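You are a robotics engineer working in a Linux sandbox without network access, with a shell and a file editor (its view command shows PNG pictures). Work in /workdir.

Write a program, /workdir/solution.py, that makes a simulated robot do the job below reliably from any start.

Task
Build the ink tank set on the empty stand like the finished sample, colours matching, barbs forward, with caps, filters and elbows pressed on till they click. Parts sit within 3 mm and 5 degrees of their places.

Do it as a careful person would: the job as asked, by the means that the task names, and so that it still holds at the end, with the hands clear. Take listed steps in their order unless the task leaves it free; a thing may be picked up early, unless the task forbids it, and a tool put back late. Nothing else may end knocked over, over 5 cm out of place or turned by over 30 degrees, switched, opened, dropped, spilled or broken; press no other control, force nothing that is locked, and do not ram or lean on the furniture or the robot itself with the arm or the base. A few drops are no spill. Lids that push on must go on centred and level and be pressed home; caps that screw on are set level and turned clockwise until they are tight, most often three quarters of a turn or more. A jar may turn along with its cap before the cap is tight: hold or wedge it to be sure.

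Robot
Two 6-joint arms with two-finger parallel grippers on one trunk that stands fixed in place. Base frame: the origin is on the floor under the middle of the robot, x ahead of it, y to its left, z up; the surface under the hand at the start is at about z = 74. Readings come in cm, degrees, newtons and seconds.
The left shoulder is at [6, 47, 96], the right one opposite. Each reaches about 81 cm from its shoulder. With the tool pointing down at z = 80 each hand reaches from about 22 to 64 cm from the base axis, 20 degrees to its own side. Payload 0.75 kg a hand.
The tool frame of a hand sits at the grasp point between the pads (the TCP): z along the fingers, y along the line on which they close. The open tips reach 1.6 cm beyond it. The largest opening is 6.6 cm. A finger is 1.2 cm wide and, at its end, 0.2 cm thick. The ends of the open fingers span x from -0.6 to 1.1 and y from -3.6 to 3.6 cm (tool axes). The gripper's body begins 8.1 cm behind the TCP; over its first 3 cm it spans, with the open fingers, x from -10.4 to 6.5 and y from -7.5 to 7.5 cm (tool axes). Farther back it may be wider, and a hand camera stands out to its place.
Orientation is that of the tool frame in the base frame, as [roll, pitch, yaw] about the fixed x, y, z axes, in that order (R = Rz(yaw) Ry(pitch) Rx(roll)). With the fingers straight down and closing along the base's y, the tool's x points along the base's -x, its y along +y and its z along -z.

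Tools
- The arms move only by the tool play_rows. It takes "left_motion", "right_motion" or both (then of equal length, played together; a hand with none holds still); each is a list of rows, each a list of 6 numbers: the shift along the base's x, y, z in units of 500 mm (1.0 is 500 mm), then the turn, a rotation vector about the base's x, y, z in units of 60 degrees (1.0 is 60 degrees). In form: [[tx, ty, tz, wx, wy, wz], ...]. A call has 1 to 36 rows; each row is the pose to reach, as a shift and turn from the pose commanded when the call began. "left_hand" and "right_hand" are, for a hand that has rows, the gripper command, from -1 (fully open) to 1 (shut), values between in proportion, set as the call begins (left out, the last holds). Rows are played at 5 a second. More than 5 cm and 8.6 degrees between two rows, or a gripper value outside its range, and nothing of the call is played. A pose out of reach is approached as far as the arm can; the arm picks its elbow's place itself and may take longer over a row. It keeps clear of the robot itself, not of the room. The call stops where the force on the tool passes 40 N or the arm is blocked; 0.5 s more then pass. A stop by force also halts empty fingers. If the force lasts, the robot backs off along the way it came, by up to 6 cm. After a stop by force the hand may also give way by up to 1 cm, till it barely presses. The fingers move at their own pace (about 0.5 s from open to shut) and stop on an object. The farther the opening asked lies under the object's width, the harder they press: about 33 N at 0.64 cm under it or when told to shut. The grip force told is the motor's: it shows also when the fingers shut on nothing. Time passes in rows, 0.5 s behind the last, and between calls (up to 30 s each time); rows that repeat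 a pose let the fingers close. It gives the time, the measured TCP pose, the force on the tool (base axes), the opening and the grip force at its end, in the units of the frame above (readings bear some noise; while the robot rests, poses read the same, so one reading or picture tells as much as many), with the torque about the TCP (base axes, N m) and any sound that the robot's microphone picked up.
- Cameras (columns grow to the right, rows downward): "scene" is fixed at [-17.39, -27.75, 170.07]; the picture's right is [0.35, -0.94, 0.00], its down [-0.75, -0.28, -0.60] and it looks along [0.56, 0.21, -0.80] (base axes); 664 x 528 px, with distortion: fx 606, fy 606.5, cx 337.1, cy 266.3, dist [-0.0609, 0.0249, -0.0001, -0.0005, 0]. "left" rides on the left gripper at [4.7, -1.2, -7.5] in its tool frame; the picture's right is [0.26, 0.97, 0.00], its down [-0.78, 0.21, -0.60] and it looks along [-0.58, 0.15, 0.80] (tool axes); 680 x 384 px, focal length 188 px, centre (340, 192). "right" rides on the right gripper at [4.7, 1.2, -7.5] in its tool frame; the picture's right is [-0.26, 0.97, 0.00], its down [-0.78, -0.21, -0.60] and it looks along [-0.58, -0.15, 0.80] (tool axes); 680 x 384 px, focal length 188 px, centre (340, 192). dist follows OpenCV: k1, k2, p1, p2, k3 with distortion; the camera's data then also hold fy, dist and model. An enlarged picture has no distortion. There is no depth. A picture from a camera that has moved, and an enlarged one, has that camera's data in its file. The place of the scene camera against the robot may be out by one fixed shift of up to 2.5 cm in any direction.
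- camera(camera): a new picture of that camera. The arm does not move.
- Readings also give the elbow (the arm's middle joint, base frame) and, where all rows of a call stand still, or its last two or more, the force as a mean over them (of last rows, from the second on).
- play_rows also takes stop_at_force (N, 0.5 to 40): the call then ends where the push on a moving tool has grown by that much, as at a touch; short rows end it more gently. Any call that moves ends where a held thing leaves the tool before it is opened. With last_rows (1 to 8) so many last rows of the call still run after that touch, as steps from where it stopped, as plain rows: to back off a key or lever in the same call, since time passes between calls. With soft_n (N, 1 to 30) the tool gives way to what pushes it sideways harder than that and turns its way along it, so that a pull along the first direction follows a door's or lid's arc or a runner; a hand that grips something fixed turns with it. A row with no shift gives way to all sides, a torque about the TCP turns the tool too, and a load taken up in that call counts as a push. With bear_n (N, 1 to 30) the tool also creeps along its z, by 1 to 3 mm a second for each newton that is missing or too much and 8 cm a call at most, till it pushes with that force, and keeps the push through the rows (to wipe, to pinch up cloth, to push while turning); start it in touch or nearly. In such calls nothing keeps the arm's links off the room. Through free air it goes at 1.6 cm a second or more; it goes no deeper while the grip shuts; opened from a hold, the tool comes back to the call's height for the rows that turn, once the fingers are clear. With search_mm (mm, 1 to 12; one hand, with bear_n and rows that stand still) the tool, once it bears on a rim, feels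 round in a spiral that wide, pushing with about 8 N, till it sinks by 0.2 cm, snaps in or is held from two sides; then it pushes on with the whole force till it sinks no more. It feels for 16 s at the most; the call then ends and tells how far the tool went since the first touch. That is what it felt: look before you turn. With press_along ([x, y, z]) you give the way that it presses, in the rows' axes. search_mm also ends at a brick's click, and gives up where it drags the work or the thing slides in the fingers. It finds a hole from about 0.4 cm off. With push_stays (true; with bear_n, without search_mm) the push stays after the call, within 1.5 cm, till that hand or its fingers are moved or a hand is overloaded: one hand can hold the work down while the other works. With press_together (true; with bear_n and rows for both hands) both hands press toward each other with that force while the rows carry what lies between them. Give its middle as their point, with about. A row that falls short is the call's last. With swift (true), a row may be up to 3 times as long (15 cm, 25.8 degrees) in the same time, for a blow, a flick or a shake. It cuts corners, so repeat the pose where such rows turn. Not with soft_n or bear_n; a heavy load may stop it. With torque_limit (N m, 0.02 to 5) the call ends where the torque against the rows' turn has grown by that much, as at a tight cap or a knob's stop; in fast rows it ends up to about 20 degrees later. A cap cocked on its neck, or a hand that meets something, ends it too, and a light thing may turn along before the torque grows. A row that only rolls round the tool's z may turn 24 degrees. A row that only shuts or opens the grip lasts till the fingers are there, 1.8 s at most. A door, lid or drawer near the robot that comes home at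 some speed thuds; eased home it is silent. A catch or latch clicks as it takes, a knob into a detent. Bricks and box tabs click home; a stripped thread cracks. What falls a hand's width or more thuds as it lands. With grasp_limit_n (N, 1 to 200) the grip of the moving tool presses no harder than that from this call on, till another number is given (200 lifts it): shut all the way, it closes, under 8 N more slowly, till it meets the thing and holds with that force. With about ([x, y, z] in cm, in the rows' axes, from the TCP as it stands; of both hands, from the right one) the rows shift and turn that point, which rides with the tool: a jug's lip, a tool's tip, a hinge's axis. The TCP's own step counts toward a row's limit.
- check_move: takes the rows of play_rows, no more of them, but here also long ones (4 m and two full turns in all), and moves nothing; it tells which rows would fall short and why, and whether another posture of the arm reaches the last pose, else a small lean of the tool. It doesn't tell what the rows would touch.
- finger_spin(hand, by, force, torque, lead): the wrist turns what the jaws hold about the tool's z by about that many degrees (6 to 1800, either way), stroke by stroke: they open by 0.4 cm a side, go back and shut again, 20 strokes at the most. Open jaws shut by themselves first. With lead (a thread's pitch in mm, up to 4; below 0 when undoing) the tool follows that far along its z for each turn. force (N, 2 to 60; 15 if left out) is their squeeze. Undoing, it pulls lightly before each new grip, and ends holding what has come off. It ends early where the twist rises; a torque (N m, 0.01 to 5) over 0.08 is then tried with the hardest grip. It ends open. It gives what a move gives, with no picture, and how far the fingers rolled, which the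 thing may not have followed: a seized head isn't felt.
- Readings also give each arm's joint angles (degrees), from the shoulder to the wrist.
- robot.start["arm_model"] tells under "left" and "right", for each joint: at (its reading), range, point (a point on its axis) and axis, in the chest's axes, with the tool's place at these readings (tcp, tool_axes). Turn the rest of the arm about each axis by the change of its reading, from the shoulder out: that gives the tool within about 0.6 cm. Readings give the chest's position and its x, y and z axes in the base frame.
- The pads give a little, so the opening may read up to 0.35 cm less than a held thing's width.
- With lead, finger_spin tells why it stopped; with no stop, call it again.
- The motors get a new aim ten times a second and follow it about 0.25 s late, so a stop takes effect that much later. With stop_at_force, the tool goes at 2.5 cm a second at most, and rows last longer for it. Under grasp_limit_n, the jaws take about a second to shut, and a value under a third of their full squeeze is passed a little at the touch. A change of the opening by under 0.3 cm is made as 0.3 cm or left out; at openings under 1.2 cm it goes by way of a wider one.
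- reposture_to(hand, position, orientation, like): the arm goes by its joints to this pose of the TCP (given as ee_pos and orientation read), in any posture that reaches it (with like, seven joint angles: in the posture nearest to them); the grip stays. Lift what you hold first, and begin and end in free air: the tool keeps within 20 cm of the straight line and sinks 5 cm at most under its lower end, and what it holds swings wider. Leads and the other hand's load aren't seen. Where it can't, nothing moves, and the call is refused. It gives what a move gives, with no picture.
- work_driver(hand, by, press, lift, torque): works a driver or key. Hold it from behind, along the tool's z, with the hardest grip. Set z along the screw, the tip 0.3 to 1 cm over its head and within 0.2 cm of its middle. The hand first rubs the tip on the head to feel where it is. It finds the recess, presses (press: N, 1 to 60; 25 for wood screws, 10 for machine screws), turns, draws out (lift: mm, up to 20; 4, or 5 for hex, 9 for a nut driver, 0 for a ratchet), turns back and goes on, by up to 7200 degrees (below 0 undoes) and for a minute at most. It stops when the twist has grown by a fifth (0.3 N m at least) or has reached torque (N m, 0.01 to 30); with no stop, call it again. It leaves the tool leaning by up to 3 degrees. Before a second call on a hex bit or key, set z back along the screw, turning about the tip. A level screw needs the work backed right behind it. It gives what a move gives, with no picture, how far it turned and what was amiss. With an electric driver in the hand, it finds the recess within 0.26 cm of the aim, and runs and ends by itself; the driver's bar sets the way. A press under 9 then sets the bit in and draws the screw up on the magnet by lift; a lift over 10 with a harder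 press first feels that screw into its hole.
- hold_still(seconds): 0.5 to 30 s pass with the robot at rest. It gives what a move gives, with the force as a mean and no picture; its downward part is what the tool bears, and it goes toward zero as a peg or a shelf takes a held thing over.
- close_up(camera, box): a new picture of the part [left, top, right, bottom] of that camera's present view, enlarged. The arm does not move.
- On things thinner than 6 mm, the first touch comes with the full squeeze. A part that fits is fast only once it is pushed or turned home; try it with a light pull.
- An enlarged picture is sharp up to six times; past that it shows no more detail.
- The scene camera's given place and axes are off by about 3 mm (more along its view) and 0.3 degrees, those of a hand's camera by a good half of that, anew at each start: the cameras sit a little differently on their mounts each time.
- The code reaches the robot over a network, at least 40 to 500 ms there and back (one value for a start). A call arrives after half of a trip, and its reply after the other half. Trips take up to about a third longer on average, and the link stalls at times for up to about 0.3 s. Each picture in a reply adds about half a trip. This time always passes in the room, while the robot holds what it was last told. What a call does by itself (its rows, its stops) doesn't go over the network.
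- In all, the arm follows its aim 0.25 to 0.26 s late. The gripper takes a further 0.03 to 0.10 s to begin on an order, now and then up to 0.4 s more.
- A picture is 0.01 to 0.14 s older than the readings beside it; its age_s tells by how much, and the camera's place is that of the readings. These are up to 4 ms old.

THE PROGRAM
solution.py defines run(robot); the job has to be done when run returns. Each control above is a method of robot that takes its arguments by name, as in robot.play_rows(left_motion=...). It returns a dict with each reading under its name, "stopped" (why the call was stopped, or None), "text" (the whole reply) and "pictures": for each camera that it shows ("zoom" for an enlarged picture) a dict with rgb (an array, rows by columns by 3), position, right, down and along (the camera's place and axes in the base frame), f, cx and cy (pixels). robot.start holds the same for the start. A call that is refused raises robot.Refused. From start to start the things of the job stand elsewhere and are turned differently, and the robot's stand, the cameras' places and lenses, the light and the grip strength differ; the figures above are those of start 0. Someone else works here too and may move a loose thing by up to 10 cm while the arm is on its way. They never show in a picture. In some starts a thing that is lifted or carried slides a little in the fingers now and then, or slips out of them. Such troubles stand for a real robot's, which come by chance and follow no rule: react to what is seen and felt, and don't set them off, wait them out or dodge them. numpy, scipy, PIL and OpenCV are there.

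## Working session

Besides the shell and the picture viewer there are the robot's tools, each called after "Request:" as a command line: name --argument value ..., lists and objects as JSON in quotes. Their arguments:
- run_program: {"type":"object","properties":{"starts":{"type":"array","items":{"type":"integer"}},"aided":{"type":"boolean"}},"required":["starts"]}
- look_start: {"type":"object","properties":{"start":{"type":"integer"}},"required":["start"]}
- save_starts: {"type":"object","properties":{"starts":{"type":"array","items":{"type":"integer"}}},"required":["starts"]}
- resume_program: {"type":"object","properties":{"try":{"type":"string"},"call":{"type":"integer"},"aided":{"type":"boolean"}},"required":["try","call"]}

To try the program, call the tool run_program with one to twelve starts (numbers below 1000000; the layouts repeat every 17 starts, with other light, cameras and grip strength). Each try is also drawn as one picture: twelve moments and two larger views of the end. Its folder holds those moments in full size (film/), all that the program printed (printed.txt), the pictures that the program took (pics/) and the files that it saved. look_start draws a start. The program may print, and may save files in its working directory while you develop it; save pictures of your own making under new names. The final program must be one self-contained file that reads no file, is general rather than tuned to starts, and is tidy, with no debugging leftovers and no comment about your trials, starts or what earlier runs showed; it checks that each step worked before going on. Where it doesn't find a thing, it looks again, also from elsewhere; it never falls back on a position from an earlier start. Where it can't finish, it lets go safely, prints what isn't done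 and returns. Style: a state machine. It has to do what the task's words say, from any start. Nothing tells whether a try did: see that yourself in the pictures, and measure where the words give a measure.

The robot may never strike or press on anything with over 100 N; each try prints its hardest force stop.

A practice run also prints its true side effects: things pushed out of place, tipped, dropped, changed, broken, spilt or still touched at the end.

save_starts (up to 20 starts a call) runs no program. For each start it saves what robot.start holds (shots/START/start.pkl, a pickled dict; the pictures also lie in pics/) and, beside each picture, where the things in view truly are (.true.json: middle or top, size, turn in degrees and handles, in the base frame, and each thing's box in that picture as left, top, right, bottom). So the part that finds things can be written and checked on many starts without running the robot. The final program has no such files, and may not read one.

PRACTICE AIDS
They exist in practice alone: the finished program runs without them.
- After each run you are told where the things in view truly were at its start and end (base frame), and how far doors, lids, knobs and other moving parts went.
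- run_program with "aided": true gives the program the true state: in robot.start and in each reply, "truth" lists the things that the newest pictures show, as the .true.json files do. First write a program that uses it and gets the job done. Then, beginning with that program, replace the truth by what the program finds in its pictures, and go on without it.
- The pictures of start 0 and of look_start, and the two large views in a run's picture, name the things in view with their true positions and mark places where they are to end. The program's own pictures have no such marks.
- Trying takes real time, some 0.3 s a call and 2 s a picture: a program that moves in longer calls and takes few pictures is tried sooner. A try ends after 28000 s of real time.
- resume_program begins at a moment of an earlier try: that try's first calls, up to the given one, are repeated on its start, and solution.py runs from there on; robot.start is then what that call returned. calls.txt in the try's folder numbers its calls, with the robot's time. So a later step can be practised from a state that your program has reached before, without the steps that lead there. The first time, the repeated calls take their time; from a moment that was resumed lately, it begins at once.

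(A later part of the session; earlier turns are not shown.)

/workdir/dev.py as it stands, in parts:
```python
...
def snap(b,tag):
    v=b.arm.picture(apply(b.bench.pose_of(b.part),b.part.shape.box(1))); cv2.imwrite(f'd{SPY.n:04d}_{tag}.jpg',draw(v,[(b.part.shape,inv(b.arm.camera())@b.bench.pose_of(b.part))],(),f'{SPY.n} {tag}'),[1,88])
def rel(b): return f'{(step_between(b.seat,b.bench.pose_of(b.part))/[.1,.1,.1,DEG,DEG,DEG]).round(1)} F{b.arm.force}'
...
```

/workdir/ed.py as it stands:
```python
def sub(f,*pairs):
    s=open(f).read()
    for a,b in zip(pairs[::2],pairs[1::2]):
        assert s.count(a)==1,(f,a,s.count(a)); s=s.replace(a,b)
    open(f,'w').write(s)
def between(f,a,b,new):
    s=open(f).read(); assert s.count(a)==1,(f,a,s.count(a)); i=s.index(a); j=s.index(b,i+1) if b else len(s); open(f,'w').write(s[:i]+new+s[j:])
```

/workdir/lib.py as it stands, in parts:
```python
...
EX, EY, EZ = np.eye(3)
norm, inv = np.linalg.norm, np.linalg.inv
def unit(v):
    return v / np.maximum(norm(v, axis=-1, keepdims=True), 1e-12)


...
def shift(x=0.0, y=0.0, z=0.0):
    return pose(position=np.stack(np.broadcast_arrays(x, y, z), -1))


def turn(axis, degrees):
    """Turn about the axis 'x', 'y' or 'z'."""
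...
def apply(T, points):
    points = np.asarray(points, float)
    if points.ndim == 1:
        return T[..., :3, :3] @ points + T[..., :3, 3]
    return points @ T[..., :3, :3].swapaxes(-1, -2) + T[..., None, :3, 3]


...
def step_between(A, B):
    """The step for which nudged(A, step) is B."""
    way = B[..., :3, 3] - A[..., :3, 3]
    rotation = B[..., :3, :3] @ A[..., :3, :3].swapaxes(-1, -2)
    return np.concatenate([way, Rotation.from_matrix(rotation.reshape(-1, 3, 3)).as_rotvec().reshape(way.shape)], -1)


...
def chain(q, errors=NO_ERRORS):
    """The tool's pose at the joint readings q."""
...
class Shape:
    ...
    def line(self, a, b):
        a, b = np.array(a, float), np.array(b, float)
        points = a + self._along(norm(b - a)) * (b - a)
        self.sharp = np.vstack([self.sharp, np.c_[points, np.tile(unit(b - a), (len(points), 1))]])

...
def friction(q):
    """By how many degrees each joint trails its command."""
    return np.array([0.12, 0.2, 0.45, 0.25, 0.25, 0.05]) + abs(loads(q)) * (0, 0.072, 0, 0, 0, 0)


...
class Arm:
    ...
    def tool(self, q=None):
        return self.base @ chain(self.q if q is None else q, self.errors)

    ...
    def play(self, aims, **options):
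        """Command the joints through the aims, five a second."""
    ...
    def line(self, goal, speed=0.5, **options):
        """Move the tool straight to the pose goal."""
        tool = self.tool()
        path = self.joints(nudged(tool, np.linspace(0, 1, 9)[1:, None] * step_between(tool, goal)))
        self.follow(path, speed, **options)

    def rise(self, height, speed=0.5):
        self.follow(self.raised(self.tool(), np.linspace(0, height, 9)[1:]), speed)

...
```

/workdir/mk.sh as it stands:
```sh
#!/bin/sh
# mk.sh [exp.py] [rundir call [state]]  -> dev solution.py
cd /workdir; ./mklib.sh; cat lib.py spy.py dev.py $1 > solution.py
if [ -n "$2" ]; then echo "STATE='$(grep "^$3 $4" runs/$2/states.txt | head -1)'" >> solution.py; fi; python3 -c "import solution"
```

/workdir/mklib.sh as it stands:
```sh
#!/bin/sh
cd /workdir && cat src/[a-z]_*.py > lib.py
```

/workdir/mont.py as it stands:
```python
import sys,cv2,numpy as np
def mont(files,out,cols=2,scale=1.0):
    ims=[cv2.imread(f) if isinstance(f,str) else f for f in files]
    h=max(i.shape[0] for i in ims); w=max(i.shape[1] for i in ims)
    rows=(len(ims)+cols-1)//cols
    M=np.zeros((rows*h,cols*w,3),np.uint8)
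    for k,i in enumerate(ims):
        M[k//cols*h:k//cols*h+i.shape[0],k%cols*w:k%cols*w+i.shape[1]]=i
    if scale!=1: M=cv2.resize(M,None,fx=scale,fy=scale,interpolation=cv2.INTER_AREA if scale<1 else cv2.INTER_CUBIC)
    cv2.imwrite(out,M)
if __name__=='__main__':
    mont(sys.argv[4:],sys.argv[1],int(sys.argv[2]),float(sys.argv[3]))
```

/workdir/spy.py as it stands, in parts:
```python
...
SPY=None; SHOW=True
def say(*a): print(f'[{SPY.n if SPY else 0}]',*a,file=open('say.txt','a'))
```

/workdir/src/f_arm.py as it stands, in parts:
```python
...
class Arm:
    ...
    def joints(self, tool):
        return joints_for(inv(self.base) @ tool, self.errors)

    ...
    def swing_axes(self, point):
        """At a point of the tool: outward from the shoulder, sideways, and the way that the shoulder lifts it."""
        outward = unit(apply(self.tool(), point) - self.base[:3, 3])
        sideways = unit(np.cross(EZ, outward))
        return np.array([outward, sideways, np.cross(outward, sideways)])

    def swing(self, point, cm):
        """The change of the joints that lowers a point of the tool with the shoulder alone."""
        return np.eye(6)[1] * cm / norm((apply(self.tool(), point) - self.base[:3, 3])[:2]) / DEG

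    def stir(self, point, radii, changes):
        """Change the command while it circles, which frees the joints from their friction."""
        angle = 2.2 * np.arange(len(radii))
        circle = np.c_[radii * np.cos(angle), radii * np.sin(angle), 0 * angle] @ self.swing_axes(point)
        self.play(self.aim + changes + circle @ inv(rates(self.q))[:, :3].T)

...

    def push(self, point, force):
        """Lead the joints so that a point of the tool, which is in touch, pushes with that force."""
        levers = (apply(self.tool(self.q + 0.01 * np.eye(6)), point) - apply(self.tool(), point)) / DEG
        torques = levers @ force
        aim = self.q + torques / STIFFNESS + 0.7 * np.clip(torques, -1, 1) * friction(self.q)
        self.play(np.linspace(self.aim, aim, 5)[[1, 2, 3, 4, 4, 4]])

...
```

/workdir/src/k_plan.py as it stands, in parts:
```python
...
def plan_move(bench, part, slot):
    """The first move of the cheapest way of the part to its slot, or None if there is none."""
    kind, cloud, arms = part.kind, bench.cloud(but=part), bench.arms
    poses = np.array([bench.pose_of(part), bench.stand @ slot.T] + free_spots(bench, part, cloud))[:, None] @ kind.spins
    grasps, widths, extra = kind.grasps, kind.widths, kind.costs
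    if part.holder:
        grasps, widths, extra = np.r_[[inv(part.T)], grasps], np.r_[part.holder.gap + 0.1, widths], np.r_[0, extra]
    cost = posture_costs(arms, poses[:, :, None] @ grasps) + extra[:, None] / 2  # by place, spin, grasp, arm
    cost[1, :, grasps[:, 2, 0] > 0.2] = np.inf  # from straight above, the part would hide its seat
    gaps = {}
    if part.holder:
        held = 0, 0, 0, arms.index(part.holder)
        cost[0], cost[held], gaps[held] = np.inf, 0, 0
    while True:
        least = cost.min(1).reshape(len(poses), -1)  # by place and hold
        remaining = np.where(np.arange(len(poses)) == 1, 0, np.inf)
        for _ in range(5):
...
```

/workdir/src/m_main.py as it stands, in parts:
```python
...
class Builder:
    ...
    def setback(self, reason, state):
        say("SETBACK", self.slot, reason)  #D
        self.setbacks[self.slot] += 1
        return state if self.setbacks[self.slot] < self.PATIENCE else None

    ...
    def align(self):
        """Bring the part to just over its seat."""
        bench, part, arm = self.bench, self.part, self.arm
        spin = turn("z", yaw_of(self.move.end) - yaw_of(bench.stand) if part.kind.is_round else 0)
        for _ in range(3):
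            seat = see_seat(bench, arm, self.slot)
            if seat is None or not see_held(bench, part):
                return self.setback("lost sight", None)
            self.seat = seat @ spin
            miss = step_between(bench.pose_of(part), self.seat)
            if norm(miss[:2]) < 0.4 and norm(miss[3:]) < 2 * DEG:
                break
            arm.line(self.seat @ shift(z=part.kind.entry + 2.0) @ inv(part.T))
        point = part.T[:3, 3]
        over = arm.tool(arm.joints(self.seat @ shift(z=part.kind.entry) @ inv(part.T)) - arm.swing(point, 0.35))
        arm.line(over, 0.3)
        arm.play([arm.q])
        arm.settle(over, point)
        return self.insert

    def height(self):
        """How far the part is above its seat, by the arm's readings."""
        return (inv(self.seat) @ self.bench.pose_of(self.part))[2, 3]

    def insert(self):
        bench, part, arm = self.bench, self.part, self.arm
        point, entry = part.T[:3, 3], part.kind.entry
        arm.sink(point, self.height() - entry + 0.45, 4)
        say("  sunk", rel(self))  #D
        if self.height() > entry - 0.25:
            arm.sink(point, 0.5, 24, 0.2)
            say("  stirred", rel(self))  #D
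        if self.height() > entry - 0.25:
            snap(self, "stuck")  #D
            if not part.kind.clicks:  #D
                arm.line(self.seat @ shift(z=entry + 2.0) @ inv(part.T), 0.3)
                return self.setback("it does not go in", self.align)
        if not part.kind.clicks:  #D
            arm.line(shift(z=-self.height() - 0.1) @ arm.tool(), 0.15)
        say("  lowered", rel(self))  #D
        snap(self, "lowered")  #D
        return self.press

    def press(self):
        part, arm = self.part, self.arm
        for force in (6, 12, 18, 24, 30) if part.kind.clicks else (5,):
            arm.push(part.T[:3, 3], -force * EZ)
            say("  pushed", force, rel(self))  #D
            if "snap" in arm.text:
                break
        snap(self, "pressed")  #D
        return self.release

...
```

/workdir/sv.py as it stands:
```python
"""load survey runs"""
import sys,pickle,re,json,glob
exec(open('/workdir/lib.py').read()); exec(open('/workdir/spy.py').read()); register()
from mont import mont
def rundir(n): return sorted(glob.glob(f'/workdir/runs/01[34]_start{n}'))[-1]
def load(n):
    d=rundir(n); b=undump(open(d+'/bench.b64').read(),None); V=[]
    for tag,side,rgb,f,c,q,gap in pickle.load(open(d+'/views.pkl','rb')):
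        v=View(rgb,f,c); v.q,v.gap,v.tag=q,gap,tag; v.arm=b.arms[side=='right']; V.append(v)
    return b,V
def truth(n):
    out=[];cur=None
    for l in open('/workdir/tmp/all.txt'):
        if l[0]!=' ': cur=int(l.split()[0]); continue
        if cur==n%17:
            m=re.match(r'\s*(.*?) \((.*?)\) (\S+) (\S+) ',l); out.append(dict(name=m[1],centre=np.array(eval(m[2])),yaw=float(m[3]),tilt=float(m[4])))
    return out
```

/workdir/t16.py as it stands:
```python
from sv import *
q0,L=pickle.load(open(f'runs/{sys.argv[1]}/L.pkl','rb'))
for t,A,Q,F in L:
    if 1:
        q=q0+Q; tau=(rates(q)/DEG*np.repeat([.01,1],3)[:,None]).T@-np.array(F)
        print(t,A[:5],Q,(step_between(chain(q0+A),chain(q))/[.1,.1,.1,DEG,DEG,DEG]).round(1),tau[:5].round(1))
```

```bash
cd /workdir && python3 t16.py 018_start5 | sed 's/\[[^]]*\]//1; s/\[[^]]*\]//2'; cat runs/018_start5/say.txt
```

```text
stir  [ 0.31 -0.04 -0.94 -0.3   0.46  0.46]  [ 0.3 -0.5 -0.4  0.  -0.2]
zero  [ 0.32 -0.03 -0.95 -0.3   0.45  0.46]  [ 0.3  0.  -0.1  0.1 -0.1]
zero  [ 0.32 -0.02 -0.99 -0.3   0.5   0.46]  [ 0.5 -0.8 -0.6  0.1 -0.2]
zero  [ 0.32 -0.02 -0.99 -0.3   0.5   0.46]  [ 0.  -1.  -0.7 -0.  -0.3]
zero  [ 0.33 -0.01 -1.01 -0.3   0.49  0.46]  [ 0.  -1.4 -0.9 -0.  -0.3]
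zero  [ 0.33 -0.02 -1.   -0.3   0.49  0.46]  [-0.4 -1.4 -0.9 -0.1 -0.3]
zero  [ 0.33 -0.02 -1.   -0.3   0.49  0.46]  [ 0.3 -1.2 -0.9  0.  -0.4]
zero  [ 0.33 -0.02 -1.   -0.3   0.49  0.46]  [ 0.1 -0.6 -0.4  0.  -0.2]
zero  [ 0.33 -0.02 -1.   -0.3   0.49  0.46]  [-0.4 -0.8 -0.6 -0.1 -0.2]
zero  [ 0.34 -0.   -1.01 -0.3   0.48  0.47]  [-0.4 -0.9 -0.6 -0.1 -0.2]
zero  [ 0.34 -0.   -1.01 -0.3   0.48  0.47]  [-0.4 -0.8 -0.5 -0.1 -0.1]
zero  [ 0.34 -0.01 -1.   -0.3   0.49  0.47]  [-0.  -0.4 -0.3  0.  -0.1]
zero  [ 0.34 -0.01 -1.   -0.3   0.49  0.47]  [-0.5 -0.5 -0.3 -0.1 -0.1]
hold  [ 0.34 -0.01 -1.   -0.3   0.49  0.47]  [ 0.5 -1.  -0.7  0.1 -0.3]
hold  [ 0.34 -0.01 -1.   -0.3   0.49  0.47]  [ 0.1 -0.9 -0.6  0.  -0.2]
hold  [ 0.35  0.01 -1.01 -0.3   0.47  0.47]  [-0.1 -0.9 -0.7 -0.  -0.2]
hold  [ 0.35 -0.   -1.   -0.3   0.48  0.47]  [ 0.4 -0.9 -0.5  0.1 -0.2]
hold  [ 0.36 -0.   -1.   -0.31  0.48  0.48]  [ 0.1 -1.  -0.6 -0.  -0.1]
tiny  [ 0.36 -0.   -1.   -0.31  0.48  0.48]  [ 0.2 -0.9 -0.5  0.  -0.1]
tiny  [ 0.36 -0.   -1.   -0.31  0.48  0.48]  [ 0.4 -0.9 -0.7  0.1 -0.3]
tiny  [ 0.36 -0.   -1.   -0.31  0.48  0.48]  [ 0.2 -0.6 -0.4  0.1 -0.1]
tiny  [ 0.39  0.01 -0.75 -0.36  0.36  0.51]  [-0.4 -0.   0.9 -0.1  0.8]
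tiny  [ 0.37  0.01 -0.73 -0.31  0.37  0.49]  [-0.1 -0.7  0.1  0.   0.3]
tiny  [ 0.36 -0.   -0.71 -0.3   0.28  0.48]  [-0.3 -0.6  0.2 -0.1  0.3]
tiny  [ 0.36 -0.02 -0.66 -0.3   0.24  0.49]  [-0.  -0.9 -0.3 -0.   0.1]
tiny  [ 0.36 -0.03 -0.64 -0.3   0.23  0.49]  [-0.7 -0.9 -0.4 -0.2 -0. ]
tiny  [ 0.35 -0.07 -0.3   0.04 -0.15  0.5 ]  [-0.5  0.1  1.  -0.   0.8]
tiny  [ 0.34 -0.08 -0.25  0.04 -0.19  0.5 ]  [-0.  -0.4  0.6  0.1  0.6]
tiny  [ 0.34 -0.11 -0.19  0.04 -0.21  0.5 ]  [-0.6 -0.1  0.7 -0.1  0.6]
tiny  [ 0.32 -0.13 -0.18  0.09 -0.2   0.47]  [-0.5 -0.7  0.3 -0.   0.5]
tiny  [ 0.32 -0.17 -0.08  0.09 -0.3   0.47]  [ 0.2 -0.4  0.8  0.1  0.8]
tiny  [ 0.32 -0.17 -0.06  0.09 -0.3   0.47]  [ 0.1 -0.8  0.2  0.1  0.5]
tiny  [ 0.33 -0.12 -0.36 -0.17  0.22  0.91]  [-0.1 -1.  -0.7 -0.1 -0.3]
tiny  [ 0.33 -0.15 -0.33 -0.18  0.18  0.91]  [ 0.5 -1.6 -0.9  0.1 -0.3]
roll  [ 0.34 -0.15 -0.32 -0.19  0.08  2.79]  [ 0.4 -0.9  0.2  0.2  0.5]
roll  [ 0.31 -0.2   0.17 -0.09 -0.43  0.98]  [ 0.2 -0.4  0.9  0.1  0.9]
roll  [ 0.3  -0.21  0.18 -0.29 -0.42  2.88]  [ 0.9 -1.  -0.1  0.2  0.2]
roll  [ 0.3  -0.2  -0.32 -0.17  0.08  0.99]  [ 0.1 -1.4 -1.   0.  -0.4]
roll  [ 0.3  -0.18 -0.28 -0.39 -0.18  2.9 ]  [ 0.3 -1.7 -1.6 -0.  -0.8]
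roll  [ 0.31 -0.17 -0.33 -0.3  -0.14  1.09]  [-0.1 -1.1 -0.8 -0.  -0.3]
roll  [ 0.31 -0.21 -0.41 -0.2   0.08  2.78]  [-0.1 -0.3 -0.2  0.  -0.1]
roll  [ 0.31 -0.22 -0.41 -0.09  0.1   0.92]  [-0.2 -1.  -0.8 -0.  -0.4]
roll  [ 0.3  -0.24 -0.38 -0.39 -0.08  2.89]  [-0.  -0.6  0.3 -0.   0.4]
roll  [ 0.3  -0.24 -0.37 -0.3  -0.08  1.09]  [ 0.8 -0.9 -0.4  0.2 -0.1]
[90] left hand would fall short: row 4, 5 (row 4: the arm is stretched; short by 0.9 cm and 0.0 degrees; no clear posture reaches the last pose from here; it does with the tool turned by [-21.0, -22.0, 1.0] degrees about the base axes)
[90] END real 144 cpu 1
```

```bash
cd /workdir && cat > t17.py <<'E'
from sv import *
for run in sys.argv[1:]:
  q0,L=pickle.load(open(f'runs/{run}/L.pkl','rb')); p=np.array([0,0,1.6])
  o=unit(apply(chain(q0),p)); s=unit(np.cross(EZ,o)); ax=np.array([o,s,np.cross(o,s)])
  for t in dict.fromkeys(l[0] for l in L):
    A=np.array([l[1] for l in L if l[0]==t]); Q=np.array([l[2] for l in L if l[0]==t])
    E=(apply(chain(q0+Q),p)-apply(chain(q0+A),p))@ax.T*10
    print(t,'mean',E.mean(0),'std',E.std(0))
    if t in('j1','stir','tiny','roll'): print(E.T.round(1))
E
python3 t17.py 017_start5 018_start5
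```

```text
step mean [ 2.71  0.99 17.59] std [1.09 1.86 2.98]
ramp mean [ 1.91  0.22 15.53] std [0.65 1.26 1.51]
ease mean [ 1.27  0.94 14.91] std [0.75 0.48 1.79]
big mean [ 2.62  3.38 18.94] std [1.57 1.27 1.  ]
stir mean [ 1.06  2.75 -2.42] std [0.45 0.63 2.7 ]
[[ 0.2  1.3  0.6  1.2  1.1  1.4  1.6]
 [ 3.4  2.2  2.9  3.1  1.5  3.3  2.8]
 [-5.7 -2.3 -6.8 -1.8 -1.9  1.   0.6]]
j4 mean [0.96 2.89 1.04] std [0.29 0.09 0.57]
j3 mean [0.86 2.87 2.21] std [0.32 0.49 1.3 ]
j0 mean [1.15 2.12 7.08] std [0.26 1.48 1.09]
j1 mean [1.35 2.45 3.04] std [0.48 0.9  8.33]
[[ 1.4  0.9  1.   1.5  1.7  1.6  2.5  2.   1.   1.   1.2  1.2  2.   1.3  1.2  0.3  0.9  1.4]
 [ 0.3  1.5  1.5  1.7  1.9  2.   1.9  1.8  2.6  2.7  3.3  3.3  3.4  3.5  3.5  3.4  3.4  2.4]
 [ 0.6 -2.8 -4.3 -6.4 -7.1 -8.  -3.7 -6.2 -2.   1.4  4.9  8.3 12.5 11.2 13.9 12.9 15.8 13.8]]
j2 mean [1.   2.83 9.48] std [0.42 0.44 1.57]
stir mean [1.37 2.96 6.78] std [0. 0. 0.]
[[1.4]
 [3. ]
 [6.8]]
zero mean [1.44 3.16 6.85] std [0.03 0.1  0.05]
hold mean [1.47 3.38 6.74] std [0.03 0.06 0.05]
tiny mean [1.1  3.86 4.56] std [0.3  0.39 1.19]
[[1.5 1.5 1.5 1.1 1.1 1.2 1.2 1.2 1.2 1.2 1.1 1.  1.  1.  0.4 0.5]
 [3.5 3.5 3.5 3.7 3.6 3.6 3.6 3.6 4.5 4.4 4.4 4.3 4.3 4.2 3.6 3.5]
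 [6.7 6.7 6.7 4.9 4.8 4.9 4.8 4.9 3.5 3.4 3.4 3.4 3.4 3.3 3.8 4. ]]
roll mean [0.97 3.19 4.73] std [0.27 0.34 1.33]
[[0.7 0.7 0.7 0.7 1.3 1.3 0.9 0.9 1.3 1.3]
 [3.7 3.7 3.1 3.2 2.8 3.1 3.3 3.5 2.7 2.9]
 [4.3 2.3 2.4 4.8 5.  5.1 5.6 5.6 6.2 6.1]]
```

```bash
cd /workdir
cat > e12.py <<'E'
def prepare(b):
    a=b.arm; a.rise(2.5); L=[]; rng=np.random.default_rng(0); p=b.part.T[:3,3]
    def creep(way,amp,w):
        J=step_between(a.tool()@shift(*p),a.tool(a.q+.01*np.eye(6))@shift(*p)).T/.01*np.array([1,0,1,1,1,1])
        dq=np.linalg.pinv(J)[:,:3]@way; n=len(amp)
        d=np.outer(amp*np.sin(w*np.arange(1,n+1)),friction(a.q)*(1,0,1,1,-1,0))
        a.play(a.aim+np.vstack([np.outer(np.minimum(np.arange(1,n+1)/(n-3),1),dq)+d,dq]))
    for post in(0,1):
      if post: a.line(shift(-10,8,8)@a.tool()@turn('y',15))
      a.play([a.q]); say('q',a.q); P0=apply(a.tool(),p); r=unit((P0-a.base[:3,3])*(1,1,0)); ax=np.array([r,np.cross(EZ,r),EZ])*10
      for name,amp,w in(('A',np.linspace(2.2,1,8),1.57),('B',np.linspace(3.2,1.5,8),2.2),('C',np.linspace(4,2,8),np.pi/2*1.7)):
        E=[]
        for k in range(10):
            g=P0+[0,0,.15*(-1)**k]; m=g-apply(a.tool(),p); creep(m*(.6,.6,1),amp,w); E.append(ax@(apply(a.tool(),p)-g))
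        E=np.array(E); say(name,'rms',np.sqrt((E[1:]**2).mean(0)),'\n',E.T.round(1))
    raise KeyboardInterrupt
E
./mk.sh e12.py 015_start5 44 align
```

```text
(no output)
```

Request:
resume_program --try "015_start5" --call 44 --aided true

```text
start 5: the program ran to its end; ended at 256 s after 64 calls; force stops 0; side effects: ts tank magenta is still touched; picture: runs/019_start5/film.png
truly, at the start (base frame, cm): tank cover plate middle [45.1, 5.6, 75.1], turned -82.0 degrees; black square tank middle [50.4, 44.3, 78.8], turned 17.0 degrees; blue square tank middle [52.4, 30.3, 78.8], turned 137.0 degrees; red square tank middle [43.5, 30.2, 78.8], turned -128.0 degrees; yellow square tank middle [52.6, 21.0, 78.8], turned -71.0 degrees; black filler cap middle [42.9, -19.5, 74.8], turned 138.0 degrees; white disc filter middle [38.1, -39.2, 75.3], turned 19.0 degrees; black outlet elbow middle [60.4, -44.5, 75.0], turned 53.0 degrees; blue filler cap middle [43.3, -43.8, 75.4], turned -38.0 degrees; white disc filter middle [38.6, -29.1, 75.3], turned 166.0 degrees; blue outlet elbow middle [51.9, -36.2, 75.6], turned -28.0 degrees; red filler cap middle [50.0, -22.4, 74.8], turned -25.0 degrees; white disc filter middle [60.6, -37.8, 75.3], turned -125.0 degrees; red outlet elbow middle [38.1, -25.5, 75.0], turned 81.0 degrees; yellow filler cap middle [54.3, -12.2, 74.8], turned -94.0 degrees; white disc filter middle [53.2, -47.5, 75.3], turned 108.0 degrees
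truly, at the end (base frame, cm): tank cover plate middle [45.1, 5.6, 75.1], turned -82.0 degrees; black square tank middle [50.4, 44.3, 78.8], turned 17.0 degrees; blue square tank middle [52.4, 30.3, 78.8], turned 137.0 degrees; red square tank middle [49.4, 10.5, 92.8], turned -91.0 degrees; yellow square tank middle [52.6, 21.0, 78.8], turned -71.0 degrees; black filler cap middle [42.9, -19.5, 74.8], turned 138.0 degrees; white disc filter middle [38.1, -39.2, 75.3], turned 19.0 degrees; black outlet elbow middle [60.4, -44.5, 75.0], turned 53.0 degrees; blue filler cap middle [43.3, -43.8, 75.4], turned -38.0 degrees; white disc filter middle [38.6, -29.1, 75.3], turned 166.0 degrees; blue outlet elbow middle [51.9, -36.2, 75.6], turned -28.0 degrees; red filler cap middle [50.0, -22.4, 74.8], turned -25.0 degrees; white disc filter middle [60.6, -37.8, 75.3], turned -125.0 degrees; red outlet elbow middle [38.1, -25.5, 75.0], turned 81.0 degrees; yellow filler cap middle [54.3, -12.2, 74.8], turned -94.0 degrees; white disc filter middle [53.2, -47.5, 75.3], turned 108.0 degrees
```

```bash
cd /workdir && cat runs/019_start5/say.txt
```

```text
[46] q [-38.9   52.7   45.06  -6.43  45.73   5.84]
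[56] A rms [1.5  0.98 2.49] 
 [[ 3.6  0.3 -1.5  0.5 -3.   2.1  1.2  1.5 -0.3 -0.6]
 [ 1.8 -1.4  0.7 -1.6  0.3 -0.4  1.5 -0.2 -0.5 -0.9]
 [ 7.2 -1.4 -1.6  1.4 -3.4  4.8 -0.7  3.  -2.2  0.6]]
[66] B rms [0.71 0.86 2.11] 
 [[ 0.3 -0.5  0.1 -0.1  1.6 -0.5 -0.8 -0.4 -0.2 -0.7]
 [-0.1 -0.   0.4  1.7 -0.2 -1.  -0.8  1.1 -0.2 -0.7]
 [-0.3 -2.3  3.9 -0.5  3.  -1.6 -2.5  0.7 -0.5  0.1]]
[76] C rms [1.27 1.18 2.77] 
 [[-1.3  1.2  1.4 -1.7  0.3 -0.9  1.  -2.4  0.5  0.5]
 [ 0.3  1.7  0.6  1.  -0.1 -0.8  0.9  1.  -0.8 -2.3]
 [-2.1  4.1 -0.4 -1.5  1.4 -2.   2.3 -5.2  2.8  2.1]]
[78] q [-39.79  27.33  68.9   -3.33  61.36   3.19]
[88] A rms [1.04 0.88 1.92] 
 [[ 0.6  1.4  0.7  0.2 -1.7  0.1 -0.2  0.1 -1.5  1.4]
 [-0.7 -1.1  0.7  0.3 -1.  -1.   0.6  1.4  0.4 -0.9]
 [ 1.4 -0.6  1.4 -0.9 -1.   0.9  0.4  0.5 -2.7  4.5]]
[98] B rms [0.88 0.75 2.03] 
 [[-0.6  0.3  0.9  0.7 -0.1 -0.6  0.7 -2.1 -0.4 -0.5]
 [-0.5 -0.   1.  -1.4 -0.1 -0.1 -0.7  0.   1.1 -0.5]
 [-1.2 -1.   2.6  1.2 -0.9 -1.3  2.9 -3.9  1.2 -0.6]]
[108] C rms [1.28 0.94 2.77] 
 [[ 0.4  0.4 -0.4 -1.   1.6  0.8 -0.  -3.   0.7  1. ]
 [ 1.   1.5 -0.9  0.7 -0.3 -0.1 -0.6  0.9  1.7  0.2]
 [-0.2  0.7 -0.6 -1.2  3.4 -0.3  0.8 -5.2  5.1  1.3]]
[108] END real 304 cpu 1
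```

```bash
cd /workdir && python3 - <<'E'
from ed import *
f='src/f_arm.py'
between(f,'    def stir(','    def push(','''    def creep(self, point, way):
        """Shift a point of the tool a little. The shoulder rests; the others shake off their friction."""
        J = step_between(self.tool() @ shift(*point), self.tool(self.q + 0.01 * np.eye(6)) @ shift(*point)).T / 0.01
        change = np.linalg.pinv(J * (1, 0, 1, 1, 1, 1))[:, :3] @ way
        shake = np.r_[np.linspace(3.0, 1.5, 6) * np.sin(2.2 * np.arange(1, 7)), 0]
        self.play(self.aim + change + np.outer(shake, friction(self.q) * (1, 0, 1, 1, -1, 0)))

    def settle(self, point, target):
        """Bring a point of the tool onto the arc on which the shoulder lowers it to target."""
        up = self.swing_axes(point)[2]
        log = []  #D
        for attempt in range(7):
            miss = target - apply(self.tool(), point)
            miss -= up * miss[2] / up[2]
            log.append(round(norm(miss) * 10, 1))  #D
            if attempt and norm(miss) < 0.05 + 0.008 * attempt:
                break
            self.creep(point, 0.6 * miss)
        say("  settle", *log)  #D

    def sink(self, point, cm, rows, restart=True):
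        """Lower a point of the tool with the shoulder."""
        lead = np.eye(6)[1] * (friction(self.q) - self.aim + self.q) * restart
        self.play(self.aim + np.vstack([0.6 * lead, lead + np.outer(np.linspace(0, 1, rows + 1), self.swing(point, cm))]))

    def feel(self, point, cm, force):
        """Feel round for a hole under a point of the tool that is in touch."""
        before = self.q
        self.play([self.aim], bear_n=force, search_mm=10 * cm, press_along=(-self.swing_axes(point)[2]).tolist())
        self.aim = self.aim + self.q - before

''')
f='src/m_main.py'
between(f,'        over = arm.tool(arm.joints(self.seat','    def height','''        mouth = self.seat @ shift(z=part.kind.entry)
        arm.line(arm.tool(arm.joints(mouth @ inv(part.T)) - arm.swing(point, 0.6)), 0.3)
        arm.play([arm.q])
        arm.settle(point, mouth[:3, 3])
        say("  over", rel(self))  #D
        return self.insert

''')
between(f,'        arm.sink(point, self.height() - entry + 0.45','    def press','''        arm.sink(point, self.height() - entry + 0.5, 4)
        say("  sunk", rel(self))  #D
        if self.height() > entry - 0.25:
            snap(self, "rim")  #D
            arm.feel(point, 0.25, 2)
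            say("  felt", rel(self))  #D
        if self.height() > entry - 0.25:
            snap(self, "stuck")  #D
            arm.line(self.seat @ shift(z=entry + 2.0) @ inv(part.T), 0.3)
            return self.setback("it does not go in", self.align)
        if self.height() > 0.25:
            arm.line(shift(z=-self.height() - 0.1) @ arm.tool(), 0.15)
            say("  lowered", rel(self))  #D
        return self.press

''')
sub(f,'for force in (6, 12, 18, 24, 30) if','for force in (12, 18, 24, 30) if')
sub('src/k_plan.py','''    cost[1, :, grasps[:, 2, 0] > 0.2] = np.inf  # from''','''    cost[1] += 30 * np.maximum(grasps[:, 2, :1] + 0.3, 0) ** 2  # from''')
E
cat > e10.py <<'E'
def stop_when(b,state): return SPY.t>800
def prepare(b):
    b.slots=[b.slots[k] for k in(0,1,2,3,4,5,9,13,6,10,14,7,8,11,12,15,16)]
E
./mk.sh e10.py
```

```text
(no output)
```

Request:
run_program --starts '[19,22,23,18]' --aided true

```text
start 19: the program ran to its end; ended at 231 s after 112 calls; force stops 0; side effects: none; picture: runs/020_start19/film.png
truly, at the start (base frame, cm): tank cover plate middle [36.5, 18.7, 75.1], turned -26.0 degrees; black square tank middle [28.5, 38.4, 78.8], turned -26.0 degrees; blue square tank middle [40.2, 29.6, 78.8], turned 49.0 degrees; red square tank middle [36.4, 5.7, 78.8], turned 64.0 degrees; yellow square tank middle [48.0, 47.4, 78.8], turned 77.0 degrees; black filler cap middle [42.4, -12.2, 74.8], turned 20.0 degrees; white disc filter middle [36.1, -11.4, 75.3], turned -9.0 degrees; black outlet elbow middle [39.7, -30.3, 75.6], turned 44.0 degrees; blue filler cap middle [26.1, -44.8, 74.8], turned -21.0 degrees; white disc filter middle [36.7, -5.6, 75.3], turned -129.0 degrees; blue outlet elbow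 middle [49.7, -36.6, 75.6], turned 123.0 degrees; red filler cap middle [28.9, -31.6, 74.8], turned 50.0 degrees; white disc filter middle [47.4, -22.6, 75.3], turned 99.0 degrees; red outlet elbow middle [34.2, -18.6, 75.0], turned 105.0 degrees; yellow filler cap middle [29.9, -43.2, 74.8], turned -89.0 degrees; white disc filter middle [48.0, -18.8, 75.3], turned 64.0 degrees
truly, at the end (base frame, cm): tank cover plate middle [36.5, 18.7, 75.1], turned -26.0 degrees; black square tank middle [28.5, 38.4, 78.8], turned -26.0 degrees; blue square tank middle [49.6, 5.6, 79.4], turned -89.0 degrees; red square tank middle [49.7, 1.7, 79.4], turned -89.0 degrees; yellow square tank middle [48.2, 46.8, 78.8], turned 73.0 degrees; black filler cap middle [42.4, -12.2, 74.8], turned 20.0 degrees; white disc filter middle [36.1, -11.4, 75.3], turned -9.0 degrees; black outlet elbow middle [39.7, -30.3, 75.6], turned 44.0 degrees; blue filler cap middle [26.1, -44.8, 74.8], turned -21.0 degrees; white disc filter middle [36.7, -5.6, 75.3], turned -129.0 degrees; blue outlet elbow middle [49.7, -36.6, 75.6], turned 123.0 degrees; red filler cap middle [28.9, -31.6, 74.8], turned 50.0 degrees; white disc filter middle [47.4, -22.6, 75.3], turned 99.0 degrees; red outlet elbow middle [34.2, -18.6, 75.0], turned 105.0 degrees; yellow filler cap middle [29.9, -43.2, 74.8], turned -89.0 degrees; white disc filter middle [48.0, -18.8, 75.3], turned 64.0 degrees

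start 22: the program ran to its end; ended at 266 s after 135 calls; force stops 0; side effects: none; picture: runs/020_start22/film.png
truly, at the start (base frame, cm): tank cover plate middle [45.1, 5.6, 75.1], turned -82.0 degrees; black square tank middle [50.4, 44.3, 78.8], turned 17.0 degrees; blue square tank middle [52.4, 30.3, 78.8], turned 137.0 degrees; red square tank middle [43.5, 30.2, 78.8], turned -128.0 degrees; yellow square tank middle [52.6, 21.0, 78.8], turned -71.0 degrees; black filler cap middle [42.9, -19.5, 74.8], turned 138.0 degrees; white disc filter middle [38.1, -39.2, 75.3], turned 19.0 degrees; black outlet elbow middle [60.4, -44.5, 75.0], turned 53.0 degrees; blue filler cap middle [43.3, -43.8, 75.4], turned -38.0 degrees; white disc filter middle [38.6, -29.1, 75.3], turned 166.0 degrees; blue outlet elbow middle [51.9, -36.2, 75.6], turned -28.0 degrees; red filler cap middle [50.0, -22.4, 74.8], turned -25.0 degrees; white disc filter middle [60.6, -37.8, 75.3], turned -125.0 degrees; red outlet elbow middle [38.1, -25.5, 75.0], turned 81.0 degrees; yellow filler cap middle [54.3, -12.2, 74.8], turned -94.0 degrees; white disc filter middle [53.2, -47.5, 75.3], turned 108.0 degrees
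truly, at the end (base frame, cm): tank cover plate middle [45.1, 5.6, 75.1], turned -82.0 degrees; black square tank middle [50.4, 44.3, 78.8], turned 17.0 degrees; blue square tank middle [60.1, 5.3, 79.4], turned -89.0 degrees; red square tank middle [60.2, 1.2, 79.4], turned -89.0 degrees; yellow square tank middle [35.6, -3.8, 76.6], turned -120.0 degrees; black filler cap middle [42.9, -19.5, 74.8], turned 138.0 degrees; white disc filter middle [38.1, -39.2, 75.3], turned 19.0 degrees; black outlet elbow middle [60.4, -44.5, 75.0], turned 53.0 degrees; blue filler cap middle [43.3, -43.8, 75.4], turned -38.0 degrees; white disc filter middle [38.6, -29.1, 75.3], turned 166.0 degrees; blue outlet elbow middle [51.9, -36.2, 75.6], turned -28.0 degrees; red filler cap middle [50.0, -22.4, 74.8], turned -25.0 degrees; white disc filter middle [60.6, -37.8, 75.3], turned -125.0 degrees; red outlet elbow middle [38.1, -25.5, 75.0], turned 81.0 degrees; yellow filler cap middle [54.3, -12.2, 74.8], turned -94.0 degrees; white disc filter middle [53.2, -47.5, 75.3], turned 108.0 degrees

start 23: the program ran to its end; ended at 189 s after 87 calls; force stops 0; side effects: ts tank cyan is still touched; picture: runs/020_start23/film.png
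truly, at the start (base frame, cm): tank cover plate middle [32.1, -4.8, 75.1], turned -93.0 degrees; black square tank middle [25.9, 26.4, 78.8], turned -97.0 degrees; blue square tank middle [37.7, 41.7, 78.8], turned 146.0 degrees; red square tank middle [29.1, 9.3, 78.8], turned 13.0 degrees; yellow square tank middle [38.0, 25.6, 78.8], turned 105.0 degrees; black filler cap middle [27.5, -16.4, 74.8], turned 171.0 degrees; white disc filter middle [44.4, -24.3, 75.3], turned 82.0 degrees; black outlet elbow middle [35.6, -20.2, 75.0], turned -140.0 degrees; blue filler cap middle [38.0, -43.2, 75.4], turned 47.0 degrees; white disc filter middle [43.9, -38.3, 75.3], turned -160.0 degrees; blue outlet elbow middle [21.9, -25.2, 75.0], turned 144.0 degrees; red filler cap middle [31.8, -16.0, 74.8], turned -171.0 degrees; white disc filter middle [45.8, -45.7, 75.3], turned 132.0 degrees; red outlet elbow middle [22.4, -36.2, 75.0], turned 167.0 degrees; yellow filler cap middle [41.7, -10.4, 74.8], turned -147.0 degrees; white disc filter middle [24.0, -21.1, 75.3], turned 6.0 degrees
truly, at the end (base frame, cm): tank cover plate middle [32.1, -4.8, 75.1], turned -93.0 degrees; black square tank middle [25.9, 26.4, 78.8], turned -97.0 degrees; blue square tank middle [44.6, 4.5, 79.4], turned -91.0 degrees; red square tank middle [44.6, 0.6, 79.4], turned -91.0 degrees; yellow square tank middle [38.0, 25.6, 78.8], turned 105.0 degrees; black filler cap middle [27.5, -16.4, 74.8], turned 171.0 degrees; white disc filter middle [44.4, -24.3, 75.3], turned 82.0 degrees; black outlet elbow middle [35.6, -20.2, 75.0], turned -140.0 degrees; blue filler cap middle [38.0, -43.2, 75.4], turned 47.0 degrees; white disc filter middle [43.9, -38.3, 75.3], turned -160.0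 degrees; red filler cap middle [31.8, -16.0, 74.8], turned -171.0 degrees; white disc filter middle [45.8, -45.7, 75.3], turned 132.0 degrees; red outlet elbow middle [22.4, -36.2, 75.0], turned 167.0 degrees; yellow filler cap middle [41.7, -10.4, 74.8], turned -147.0 degrees; white disc filter middle [24.0, -21.1, 75.3], turned 6.0 degrees; yellow outlet elbow middle [27.1, -45.7, 74.6], turned -55.0 degrees

start 18: the program ran to its end; ended at 195 s after 99 calls; force stops 0; side effects: ts tank yellow is still touched; picture: runs/020_start18/film.png
truly, at the start (base frame, cm): tank cover plate middle [39.1, -0.5, 75.1], turned 17.0 degrees; black square tank middle [39.6, 27.6, 78.8], turned 147.0 degrees; blue square tank middle [42.0, 46.3, 78.8], turned -50.0 degrees; red square tank middle [55.1, 38.4, 78.8], turned -66.0 degrees; yellow square tank middle [40.3, 10.6, 78.8], turned 159.0 degrees; black filler cap middle [37.6, -16.7, 74.8], turned 158.0 degrees; white disc filter middle [39.6, -22.0, 75.3], turned 27.0 degrees; black outlet elbow middle [54.4, -45.9, 75.0], turned -179.0 degrees; blue filler cap middle [36.8, -32.0, 75.4], turned 9.0 degrees; white disc filter middle [42.1, -15.3, 75.3], turned -134.0 degrees; blue outlet elbow middle [50.8, -10.1, 75.0], turned -86.0 degrees; red filler cap middle [31.0, -16.1, 74.8], turned 45.0 degrees; white disc filter middle [52.9, -13.6, 75.3], turned -58.0 degrees; red outlet elbow middle [37.2, -9.1, 75.0], turned -36.0 degrees; yellow filler cap middle [51.7, -17.5, 74.8], turned 121.0 degrees; white disc filter middle [43.5, -10.4, 75.3], turned 48.0 degrees
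truly, at the end (base frame, cm): tank cover plate middle [39.1, -0.5, 75.1], turned 17.0 degrees; black square tank middle [39.6, 27.6, 78.8], turned 147.0 degrees; blue square tank middle [54.8, 5.3, 79.4], turned -90.0 degrees; red square tank middle [54.8, 1.4, 79.4], turned -91.0 degrees; yellow square tank middle [54.3, -3.0, 86.9], turned -89.0 degrees; black filler cap middle [37.6, -16.7, 74.8], turned 158.0 degrees; white disc filter middle [39.6, -22.0, 75.3], turned 27.0 degrees; black outlet elbow middle [54.4, -45.9, 75.0], turned -179.0 degrees; blue filler cap middle [36.8, -32.0, 75.4], turned 9.0 degrees; white disc filter middle [42.1, -15.3, 75.3], turned -134.0 degrees; blue outlet elbow middle [50.8, -10.1, 75.0], turned -86.0 degrees; red filler cap middle [31.0, -16.1, 74.8], turned 45.0 degrees; white disc filter middle [52.9, -13.6, 75.3], turned -58.0 degrees; red outlet elbow middle [37.2, -9.1, 75.0], turned -36.0 degrees; yellow filler cap middle [51.7, -17.5, 74.8], turned 121.0 degrees; white disc filter middle [43.5, -10.4, 75.3], turned 48.0 degrees
```

```bash
cd /workdir; for s in 19 22 23 18; do echo == $s; grep -E "settle|over|sunk|felt|lowered|TEXT|PLACED|SETB" runs/020_start$s/say.txt | cut -c1-230; tail -12 runs/020_start$s/say.txt| cut -c1-200; done
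```

```text
== 19
[60]   settle 1.6 2.0 1.7 0.9 1.5 1.2 1.8
[60]   over [ 2.2 -0.7 30.2 -0.3 -0.8 -0.1] F[-0.6  1.3 -2.5]
[61]   sunk [ 0.1  1.2 19.5  0.3 -0.3 -0.1] F[-0.7  0.5 -0.3]
[63]    TEXT the left tool went since the first touch: [-0.27, 0.07, -0.09]
[63]   felt [-3.   6.  -1.3  0.5 -1.   1.7] F[-4.7  4.7 -0.1]
[70]   PLACED red tank [ 2.28 -2.74 -0.05 -1.95 -1.53  0.38]
[90]   settle 0.5 0.7 2.1 1.0 0.6
[90]   over [ 0.8 -1.6 26.6 -0.3 -0.6  0. ] F[-1.   1.7 -2.7]
[91]   sunk [-0.9 -0.6 20.7 -0.1 -0.2 -0. ] F[-3.   0.7  0.2]
[93]    TEXT the left tool went since the first touch: [-0.52, 0.23, -0.02]
[93]   felt [-7.5  4.5 -1.7 -0.3 -0.5  0.9] F[-4.6  5.5  5.6]
[100]   PLACED blue tank [ 0.95 -1.36 -0.54 -0.54 -0.46  0.16]
[112]    TEXT heard: thud | stopped in row 8 (left hand): the held thing left the tool; the commanded pose is now the measured one
[112] SETBACK yellow tank stopped in row 8 (left hand): the held thing left the tool; the commanded pose is now the measured one
[103] GRIP yellow tank t=217
[105]   see tank 0.90 n396 s0.3 [-0.  -0.1  0.3  0.1  0.1 -0.1]
[108]   at grasp [ 1.46  0.22 -0.63 -0.35 -0.27  0.31]
[109]   gap 0.91 0.97
[110] CHECK_HOLD yellow tank t=227
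[111]   see tank 0.92 n314 s0.5 [ 0.7  0.8  0.1 -0.3  0.3  0.2]
[111] CARRY yellow tank t=227
[111]   plan yellow tank 2.7 2 | l1.0 [47. 47.] h123 l20 c0.0 > [50. -2.] h-44 l20 c0.2
[112]    TEXT heard: thud | stopped in row 8 (left hand): the held thing left the tool; the commanded pose is now the measured one
[112] SETBACK yellow tank stopped in row 8 (left hand): the held thing left the tool; the commanded pose is now the measured one
[112] RECOVER yellow tank t=231
[112] END real 391 cpu 18
== 22
[55]   settle 2.3 3.1 0.1
[55]   over [ 1.6 -1.5 29.2 -0.1 -0.4  0.1] F[ 4.8 -4.2 -1.4]
[56]   sunk [ 0.  -1.8 24.6 -0.1  0.   0. ] F[-1.8  1.3  0.6]
[58]    TEXT the left tool went since the first touch: [-0.29, 0.21, -0.03]
[58]   felt [-5.9  3.8 -0.2 -0.6 -0.4 -0.8] F[-1.8  1.2  4.3]
[65]   PLACED red tank [ 1.08 -0.51 -0.98 -0.36 -0.44  0.23]
[90]   settle 4.8 0.9 1.1 1.5 1.2 0.9 1.7
[90]   over [-0.2 -0.8 26.6 -0.4 -0.4 -0.2] F[-2.1  1.6 -3.5]
[91]   sunk [-1.2  0.9 21.1 -0.  -0.2 -0.2] F[-6.1  5.9 -0.4]
[93]    TEXT the left tool went since the first touch: [-0.07, -0.18, -0.12]
[93]   felt [-4.7  0.9 -0.6 -0.1 -0.3 -0.2] F[1.6 0.8 4.6]
[100]   PLACED blue tank [ 1.64  0.16 -0.12 -0.08 -1.   -0.28]
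[121] SETBACK yellow tank it is not where it was
[123] SETBACK yellow tank it is not where it was
[125] SETBACK yellow tank it is not where it was
[127] SETBACK yellow tank it is not where it was
[129] SETBACK yellow tank it is not where it was
[131] SETBACK yellow tank it is not where it was
[133] SETBACK yellow tank it is not where it was
[135] SETBACK yellow tank it is not where it was
[131] SETBACK yellow tank it is not where it was
[131] CHOOSE yellow tank t=260
[131] LOCATE yellow tank t=260
[131]   plan yellow tank 4.9 2 | r1.0 [41. -8.] h-16 l37 c1.2 > [60. -3.] h46 l35 c1.2
[133]   see tank 0.24 n337 s1.9 [-6.7  5.9 -2.5  0.2 -0.1  7.8]
[133] SETBACK yellow tank it is not where it was
[133] CHOOSE yellow tank t=263
[133] LOCATE yellow tank t=263
[133]   plan yellow tank 4.9 2 | r1.0 [41. -8.] h-16 l37 c1.2 > [60. -3.] h46 l35 c1.2
[135]   see tank 0.24 n337 s1.9 [-6.1  6.  -2.5  0.  -0.3  8.5]
[135] SETBACK yellow tank it is not where it was
[135] END real 434 cpu 21
== 23
[54]   settle 1.3 2.6 1.4 0.4
[54]   over [ 0.8  1.7 27.5  0.8 -0.3 -0.5] F[ 0.3 -0.4 -2.2]
[55]   sunk [-0.5 -0.4 20.2  0.3  0.1 -0.3] F[0.  0.9 0.8]
[57]    TEXT the right tool went since the first touch: [-0.05, -0.44, 0.0]
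[57]   felt [-5.1 -9.4 -1.6  0.2  0.7 -0.5] F[-1.4  4.5  8.9]
[64]   PLACED red tank [ 0.55  0.51 -0.78  0.27  0.07  0.02]
[84]   settle 1.3 0.9 0.5
[84]   over [ 1.5 -1.  26.9 -0.5 -0.6 -0.1] F[ 2.8 -3.3 -2.2]
[85]   sunk [ 0.3  0.3 21.2 -0.2 -0.2 -0.1] F[-1.2  1.9 -0.6]
[87]    TEXT the left tool went since the first touch: [-0.36, 0.41, -1.28] | stopped in row 1 (left hand): it sank and bears again, or is held from two sides; the commanded pose is now the measured one
[87] SETBACK blue tank stopped in row 1 (left hand): it sank and bears again, or is held from two sides; the commanded pose is now the measured one
[76]   see set 0.86 n300 s1.4 [-0.3 -0.6 -1.1  0.1  0.   0.1]
[77]   see tank 0.86 n381 s0.2 [ 0.   0.3  0.2  0.1 -0.2  0.4]
[79]   see set 0.85 n323 s1.6 [-0.1  0.6 -1.1  0.2  0.1 -0.1]
[80]   see tank 0.85 n380 s1.4 [-0.1 -0.1 -0.1 -0.1  0.3 -0.4]
[84]   settle 1.3 0.9 0.5
[84]   over [ 1.5 -1.  26.9 -0.5 -0.6 -0.1] F[ 2.8 -3.3 -2.2]
[84] INSERT blue tank t=180
[85]   sunk [ 0.3  0.3 21.2 -0.2 -0.2 -0.1] F[-1.2  1.9 -0.6]
[87]    TEXT the left tool went since the first touch: [-0.36, 0.41, -1.28] | stopped in row 1 (left hand): it sank and bears again, or is held from two sides; the commanded pose is now the measured o
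[87] SETBACK blue tank stopped in row 1 (left hand): it sank and bears again, or is held from two sides; the commanded pose is now the measured one
[87] RECOVER blue tank t=189
[87] END real 309 cpu 15
== 18
[50]   settle 1.9 2.7 0.6
[50]   over [ 0.6 -0.4 21.8  0.1 -0.4  0.3] F[ 4.2 -3.3 -1.5]
[51]   sunk [-0.7  0.5 19.9  0.3 -0.2  0.3] F[-5.9  4.3 -0.6]
[53]    TEXT the left tool went since the first touch: [-0.33, 0.13, -0.04]
[53]   felt [-3.9  5.3 -0.9  0.1 -1.   1.7] F[10.7 -8.1  3.3]
[60]   PLACED red tank [ 0.68 -0.36 -0.57 -0.62 -0.11  0.21]
[78]   settle 0.4 1.2 1.0 0.5
[78]   over [ 1.6 -0.8 27.1 -0.3 -0.2 -0.1] F[-4.2  3.6 -1.8]
[79]   sunk [ 0.3  0.4 19.3 -0.2  0.   0.1] F[ 0.7 -1.1  1.6]
[81]    TEXT the left tool went since the first touch: [0.22, -0.17, -0.13]
[81]   felt [-0.9 -0.3 -1.6 -0.2  0.  -1.2] F[ 2.  -3.2  7.1]
[88]   PLACED blue tank [ 0.39 -0.51 -0.92  0.03  0.05  0.78]
[99] SETBACK yellow tank lost sight
[92]   see tank 0.94 n392 s0.1 [ 0.  -0.2 -0.1 -0.   0.   0.1]
[93]   at grasp [-0.32  0.9   0.01 -0.12 -0.19  0.25]
[94]   gap 0.88 0.97
[95] CHECK_HOLD yellow tank t=188
[96]   see tank 0.93 n317 s0.5 [ 0.2  0.5  0.8 -0.4 -0.2  0.3]
[96] CARRY yellow tank t=188
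[96]   plan yellow tank 2.9 2 | l1.0 [40. 10.] h-157 l36 c0.0 > [55. -3.] h-46 l35 c0.4
[97] ALIGN yellow tank t=194
[98]   see set 0.70 n234 s2.4 [ 1.2 -0.6 -1.1 -0.4  0.4 -0.1]
[99]   see tank 0.48 n335 s2.7 [ 1.6  3.9  1.9  4.4 -3.2  0. ]
[99] SETBACK yellow tank lost sight
[99] END real 337 cpu 16
```

```bash
cd /workdir && awk '/CARRY yellow/{f=1} f' runs/020_start22/say.txt | head -22 | cut -c1-200; cat mont.py; python3 - <<'E'
import cv2,glob,numpy as np
F=sorted(glob.glob('runs/020_start22/d011[2-9]*'))+sorted(glob.glob('runs/020_start22/d0121*'))+sorted(glob.glob('runs/020_start18/d009[689]*'))
print(F)
I=[cv2.imread(f) for f in F][-6:]
cv2.imwrite('tmp/m.png',np.vstack([np.hstack(I[i:i+2]) for i in (0,2,4)]))
E
```

```text
[110] CARRY yellow tank t=223
[110]   plan yellow tank 7.4 4 | l3.6 [53. 21.] h20 l20 c0.0 > [40. -7.] h-59 l20 c0.1 | r1.0 [40. -7.] h-30 l35 c1.2 > [60. -3.] h31 l35 c1.2
[111] SET_DOWN yellow tank t=229
[112]   see tank 0.87 n376 s1.5 [ 0.1  0.1 -0.   0.1 -0.3  0.1]
[114]   lower 0.45 0.014082191348677497 [ 0.8 -3.3 15.7]
[114] RELEASE yellow tank t=233
[117] INSPECT yellow tank t=238
[118]   see tank 0.34 n387 s2.6 [-6.7  4.4  1.7 -0.1 -0.3  2.5]
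[118] CHOOSE yellow tank t=238
[118] LOCATE yellow tank t=238
[118]   plan yellow tank 4.9 2 | r1.0 [41. -8.] h-16 l37 c1.2 > [60. -3.] h46 l35 c1.2
[121]   see tank 0.23 n326 s2.0 [-6.1  4.9 -5.  -0.2  0.1  7.6]
[121] SETBACK yellow tank it is not where it was
[121] CHOOSE yellow tank t=248
[121] LOCATE yellow tank t=248
[121]   plan yellow tank 4.9 2 | r1.0 [41. -8.] h-16 l37 c1.2 > [60. -3.] h46 l35 c1.2
[123]   see tank 0.23 n340 s2.2 [-5.   5.4 -6.4 -0.6  0.2  8.8]
[123] SETBACK yellow tank it is not where it was
[123] CHOOSE yellow tank t=250
[123] LOCATE yellow tank t=250
[123]   plan yellow tank 4.9 2 | r1.0 [41. -8.] h-16 l37 c1.2 > [60. -3.] h46 l35 c1.2
[125]   see tank 0.23 n338 s2.0 [-6.7  5.9 -3.3 -0.  -0.3  8.5]
import sys,cv2,numpy as np
def mont(files,out,cols=2,scale=1.0):
    ims=[cv2.imread(f) if isinstance(f,str) else f for f in files]
    h=max(i.shape[0] for i in ims); w=max(i.shape[1] for i in ims)
    rows=(len(ims)+cols-1)//cols
    M=np.zeros((rows*h,cols*w,3),np.uint8)
    for k,i in enumerate(ims):
        M[k//cols*h:k//cols*h+i.shape[0],k%cols*w:k%cols*w+i.shape[1]]=i
    if scale!=1: M=cv2.resize(M,None,fx=scale,fy=scale,interpolation=cv2.INTER_AREA if scale<1 else cv2.INTER_CUBIC)
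    cv2.imwrite(out,M)
if __name__=='__main__':
    mont(sys.argv[4:],sys.argv[1],int(sys.argv[2]),float(sys.argv[3]))
['runs/020_start22/d0112_tank.jpg', 'runs/020_start22/d0118_tank.jpg', 'runs/020_start22/d0121_tank.jpg', 'runs/020_start18/d0096_tank.jpg', 'runs/020_start18/d0098_set.jpg', 'runs/020_start18/d0099_tank.jpg']
```

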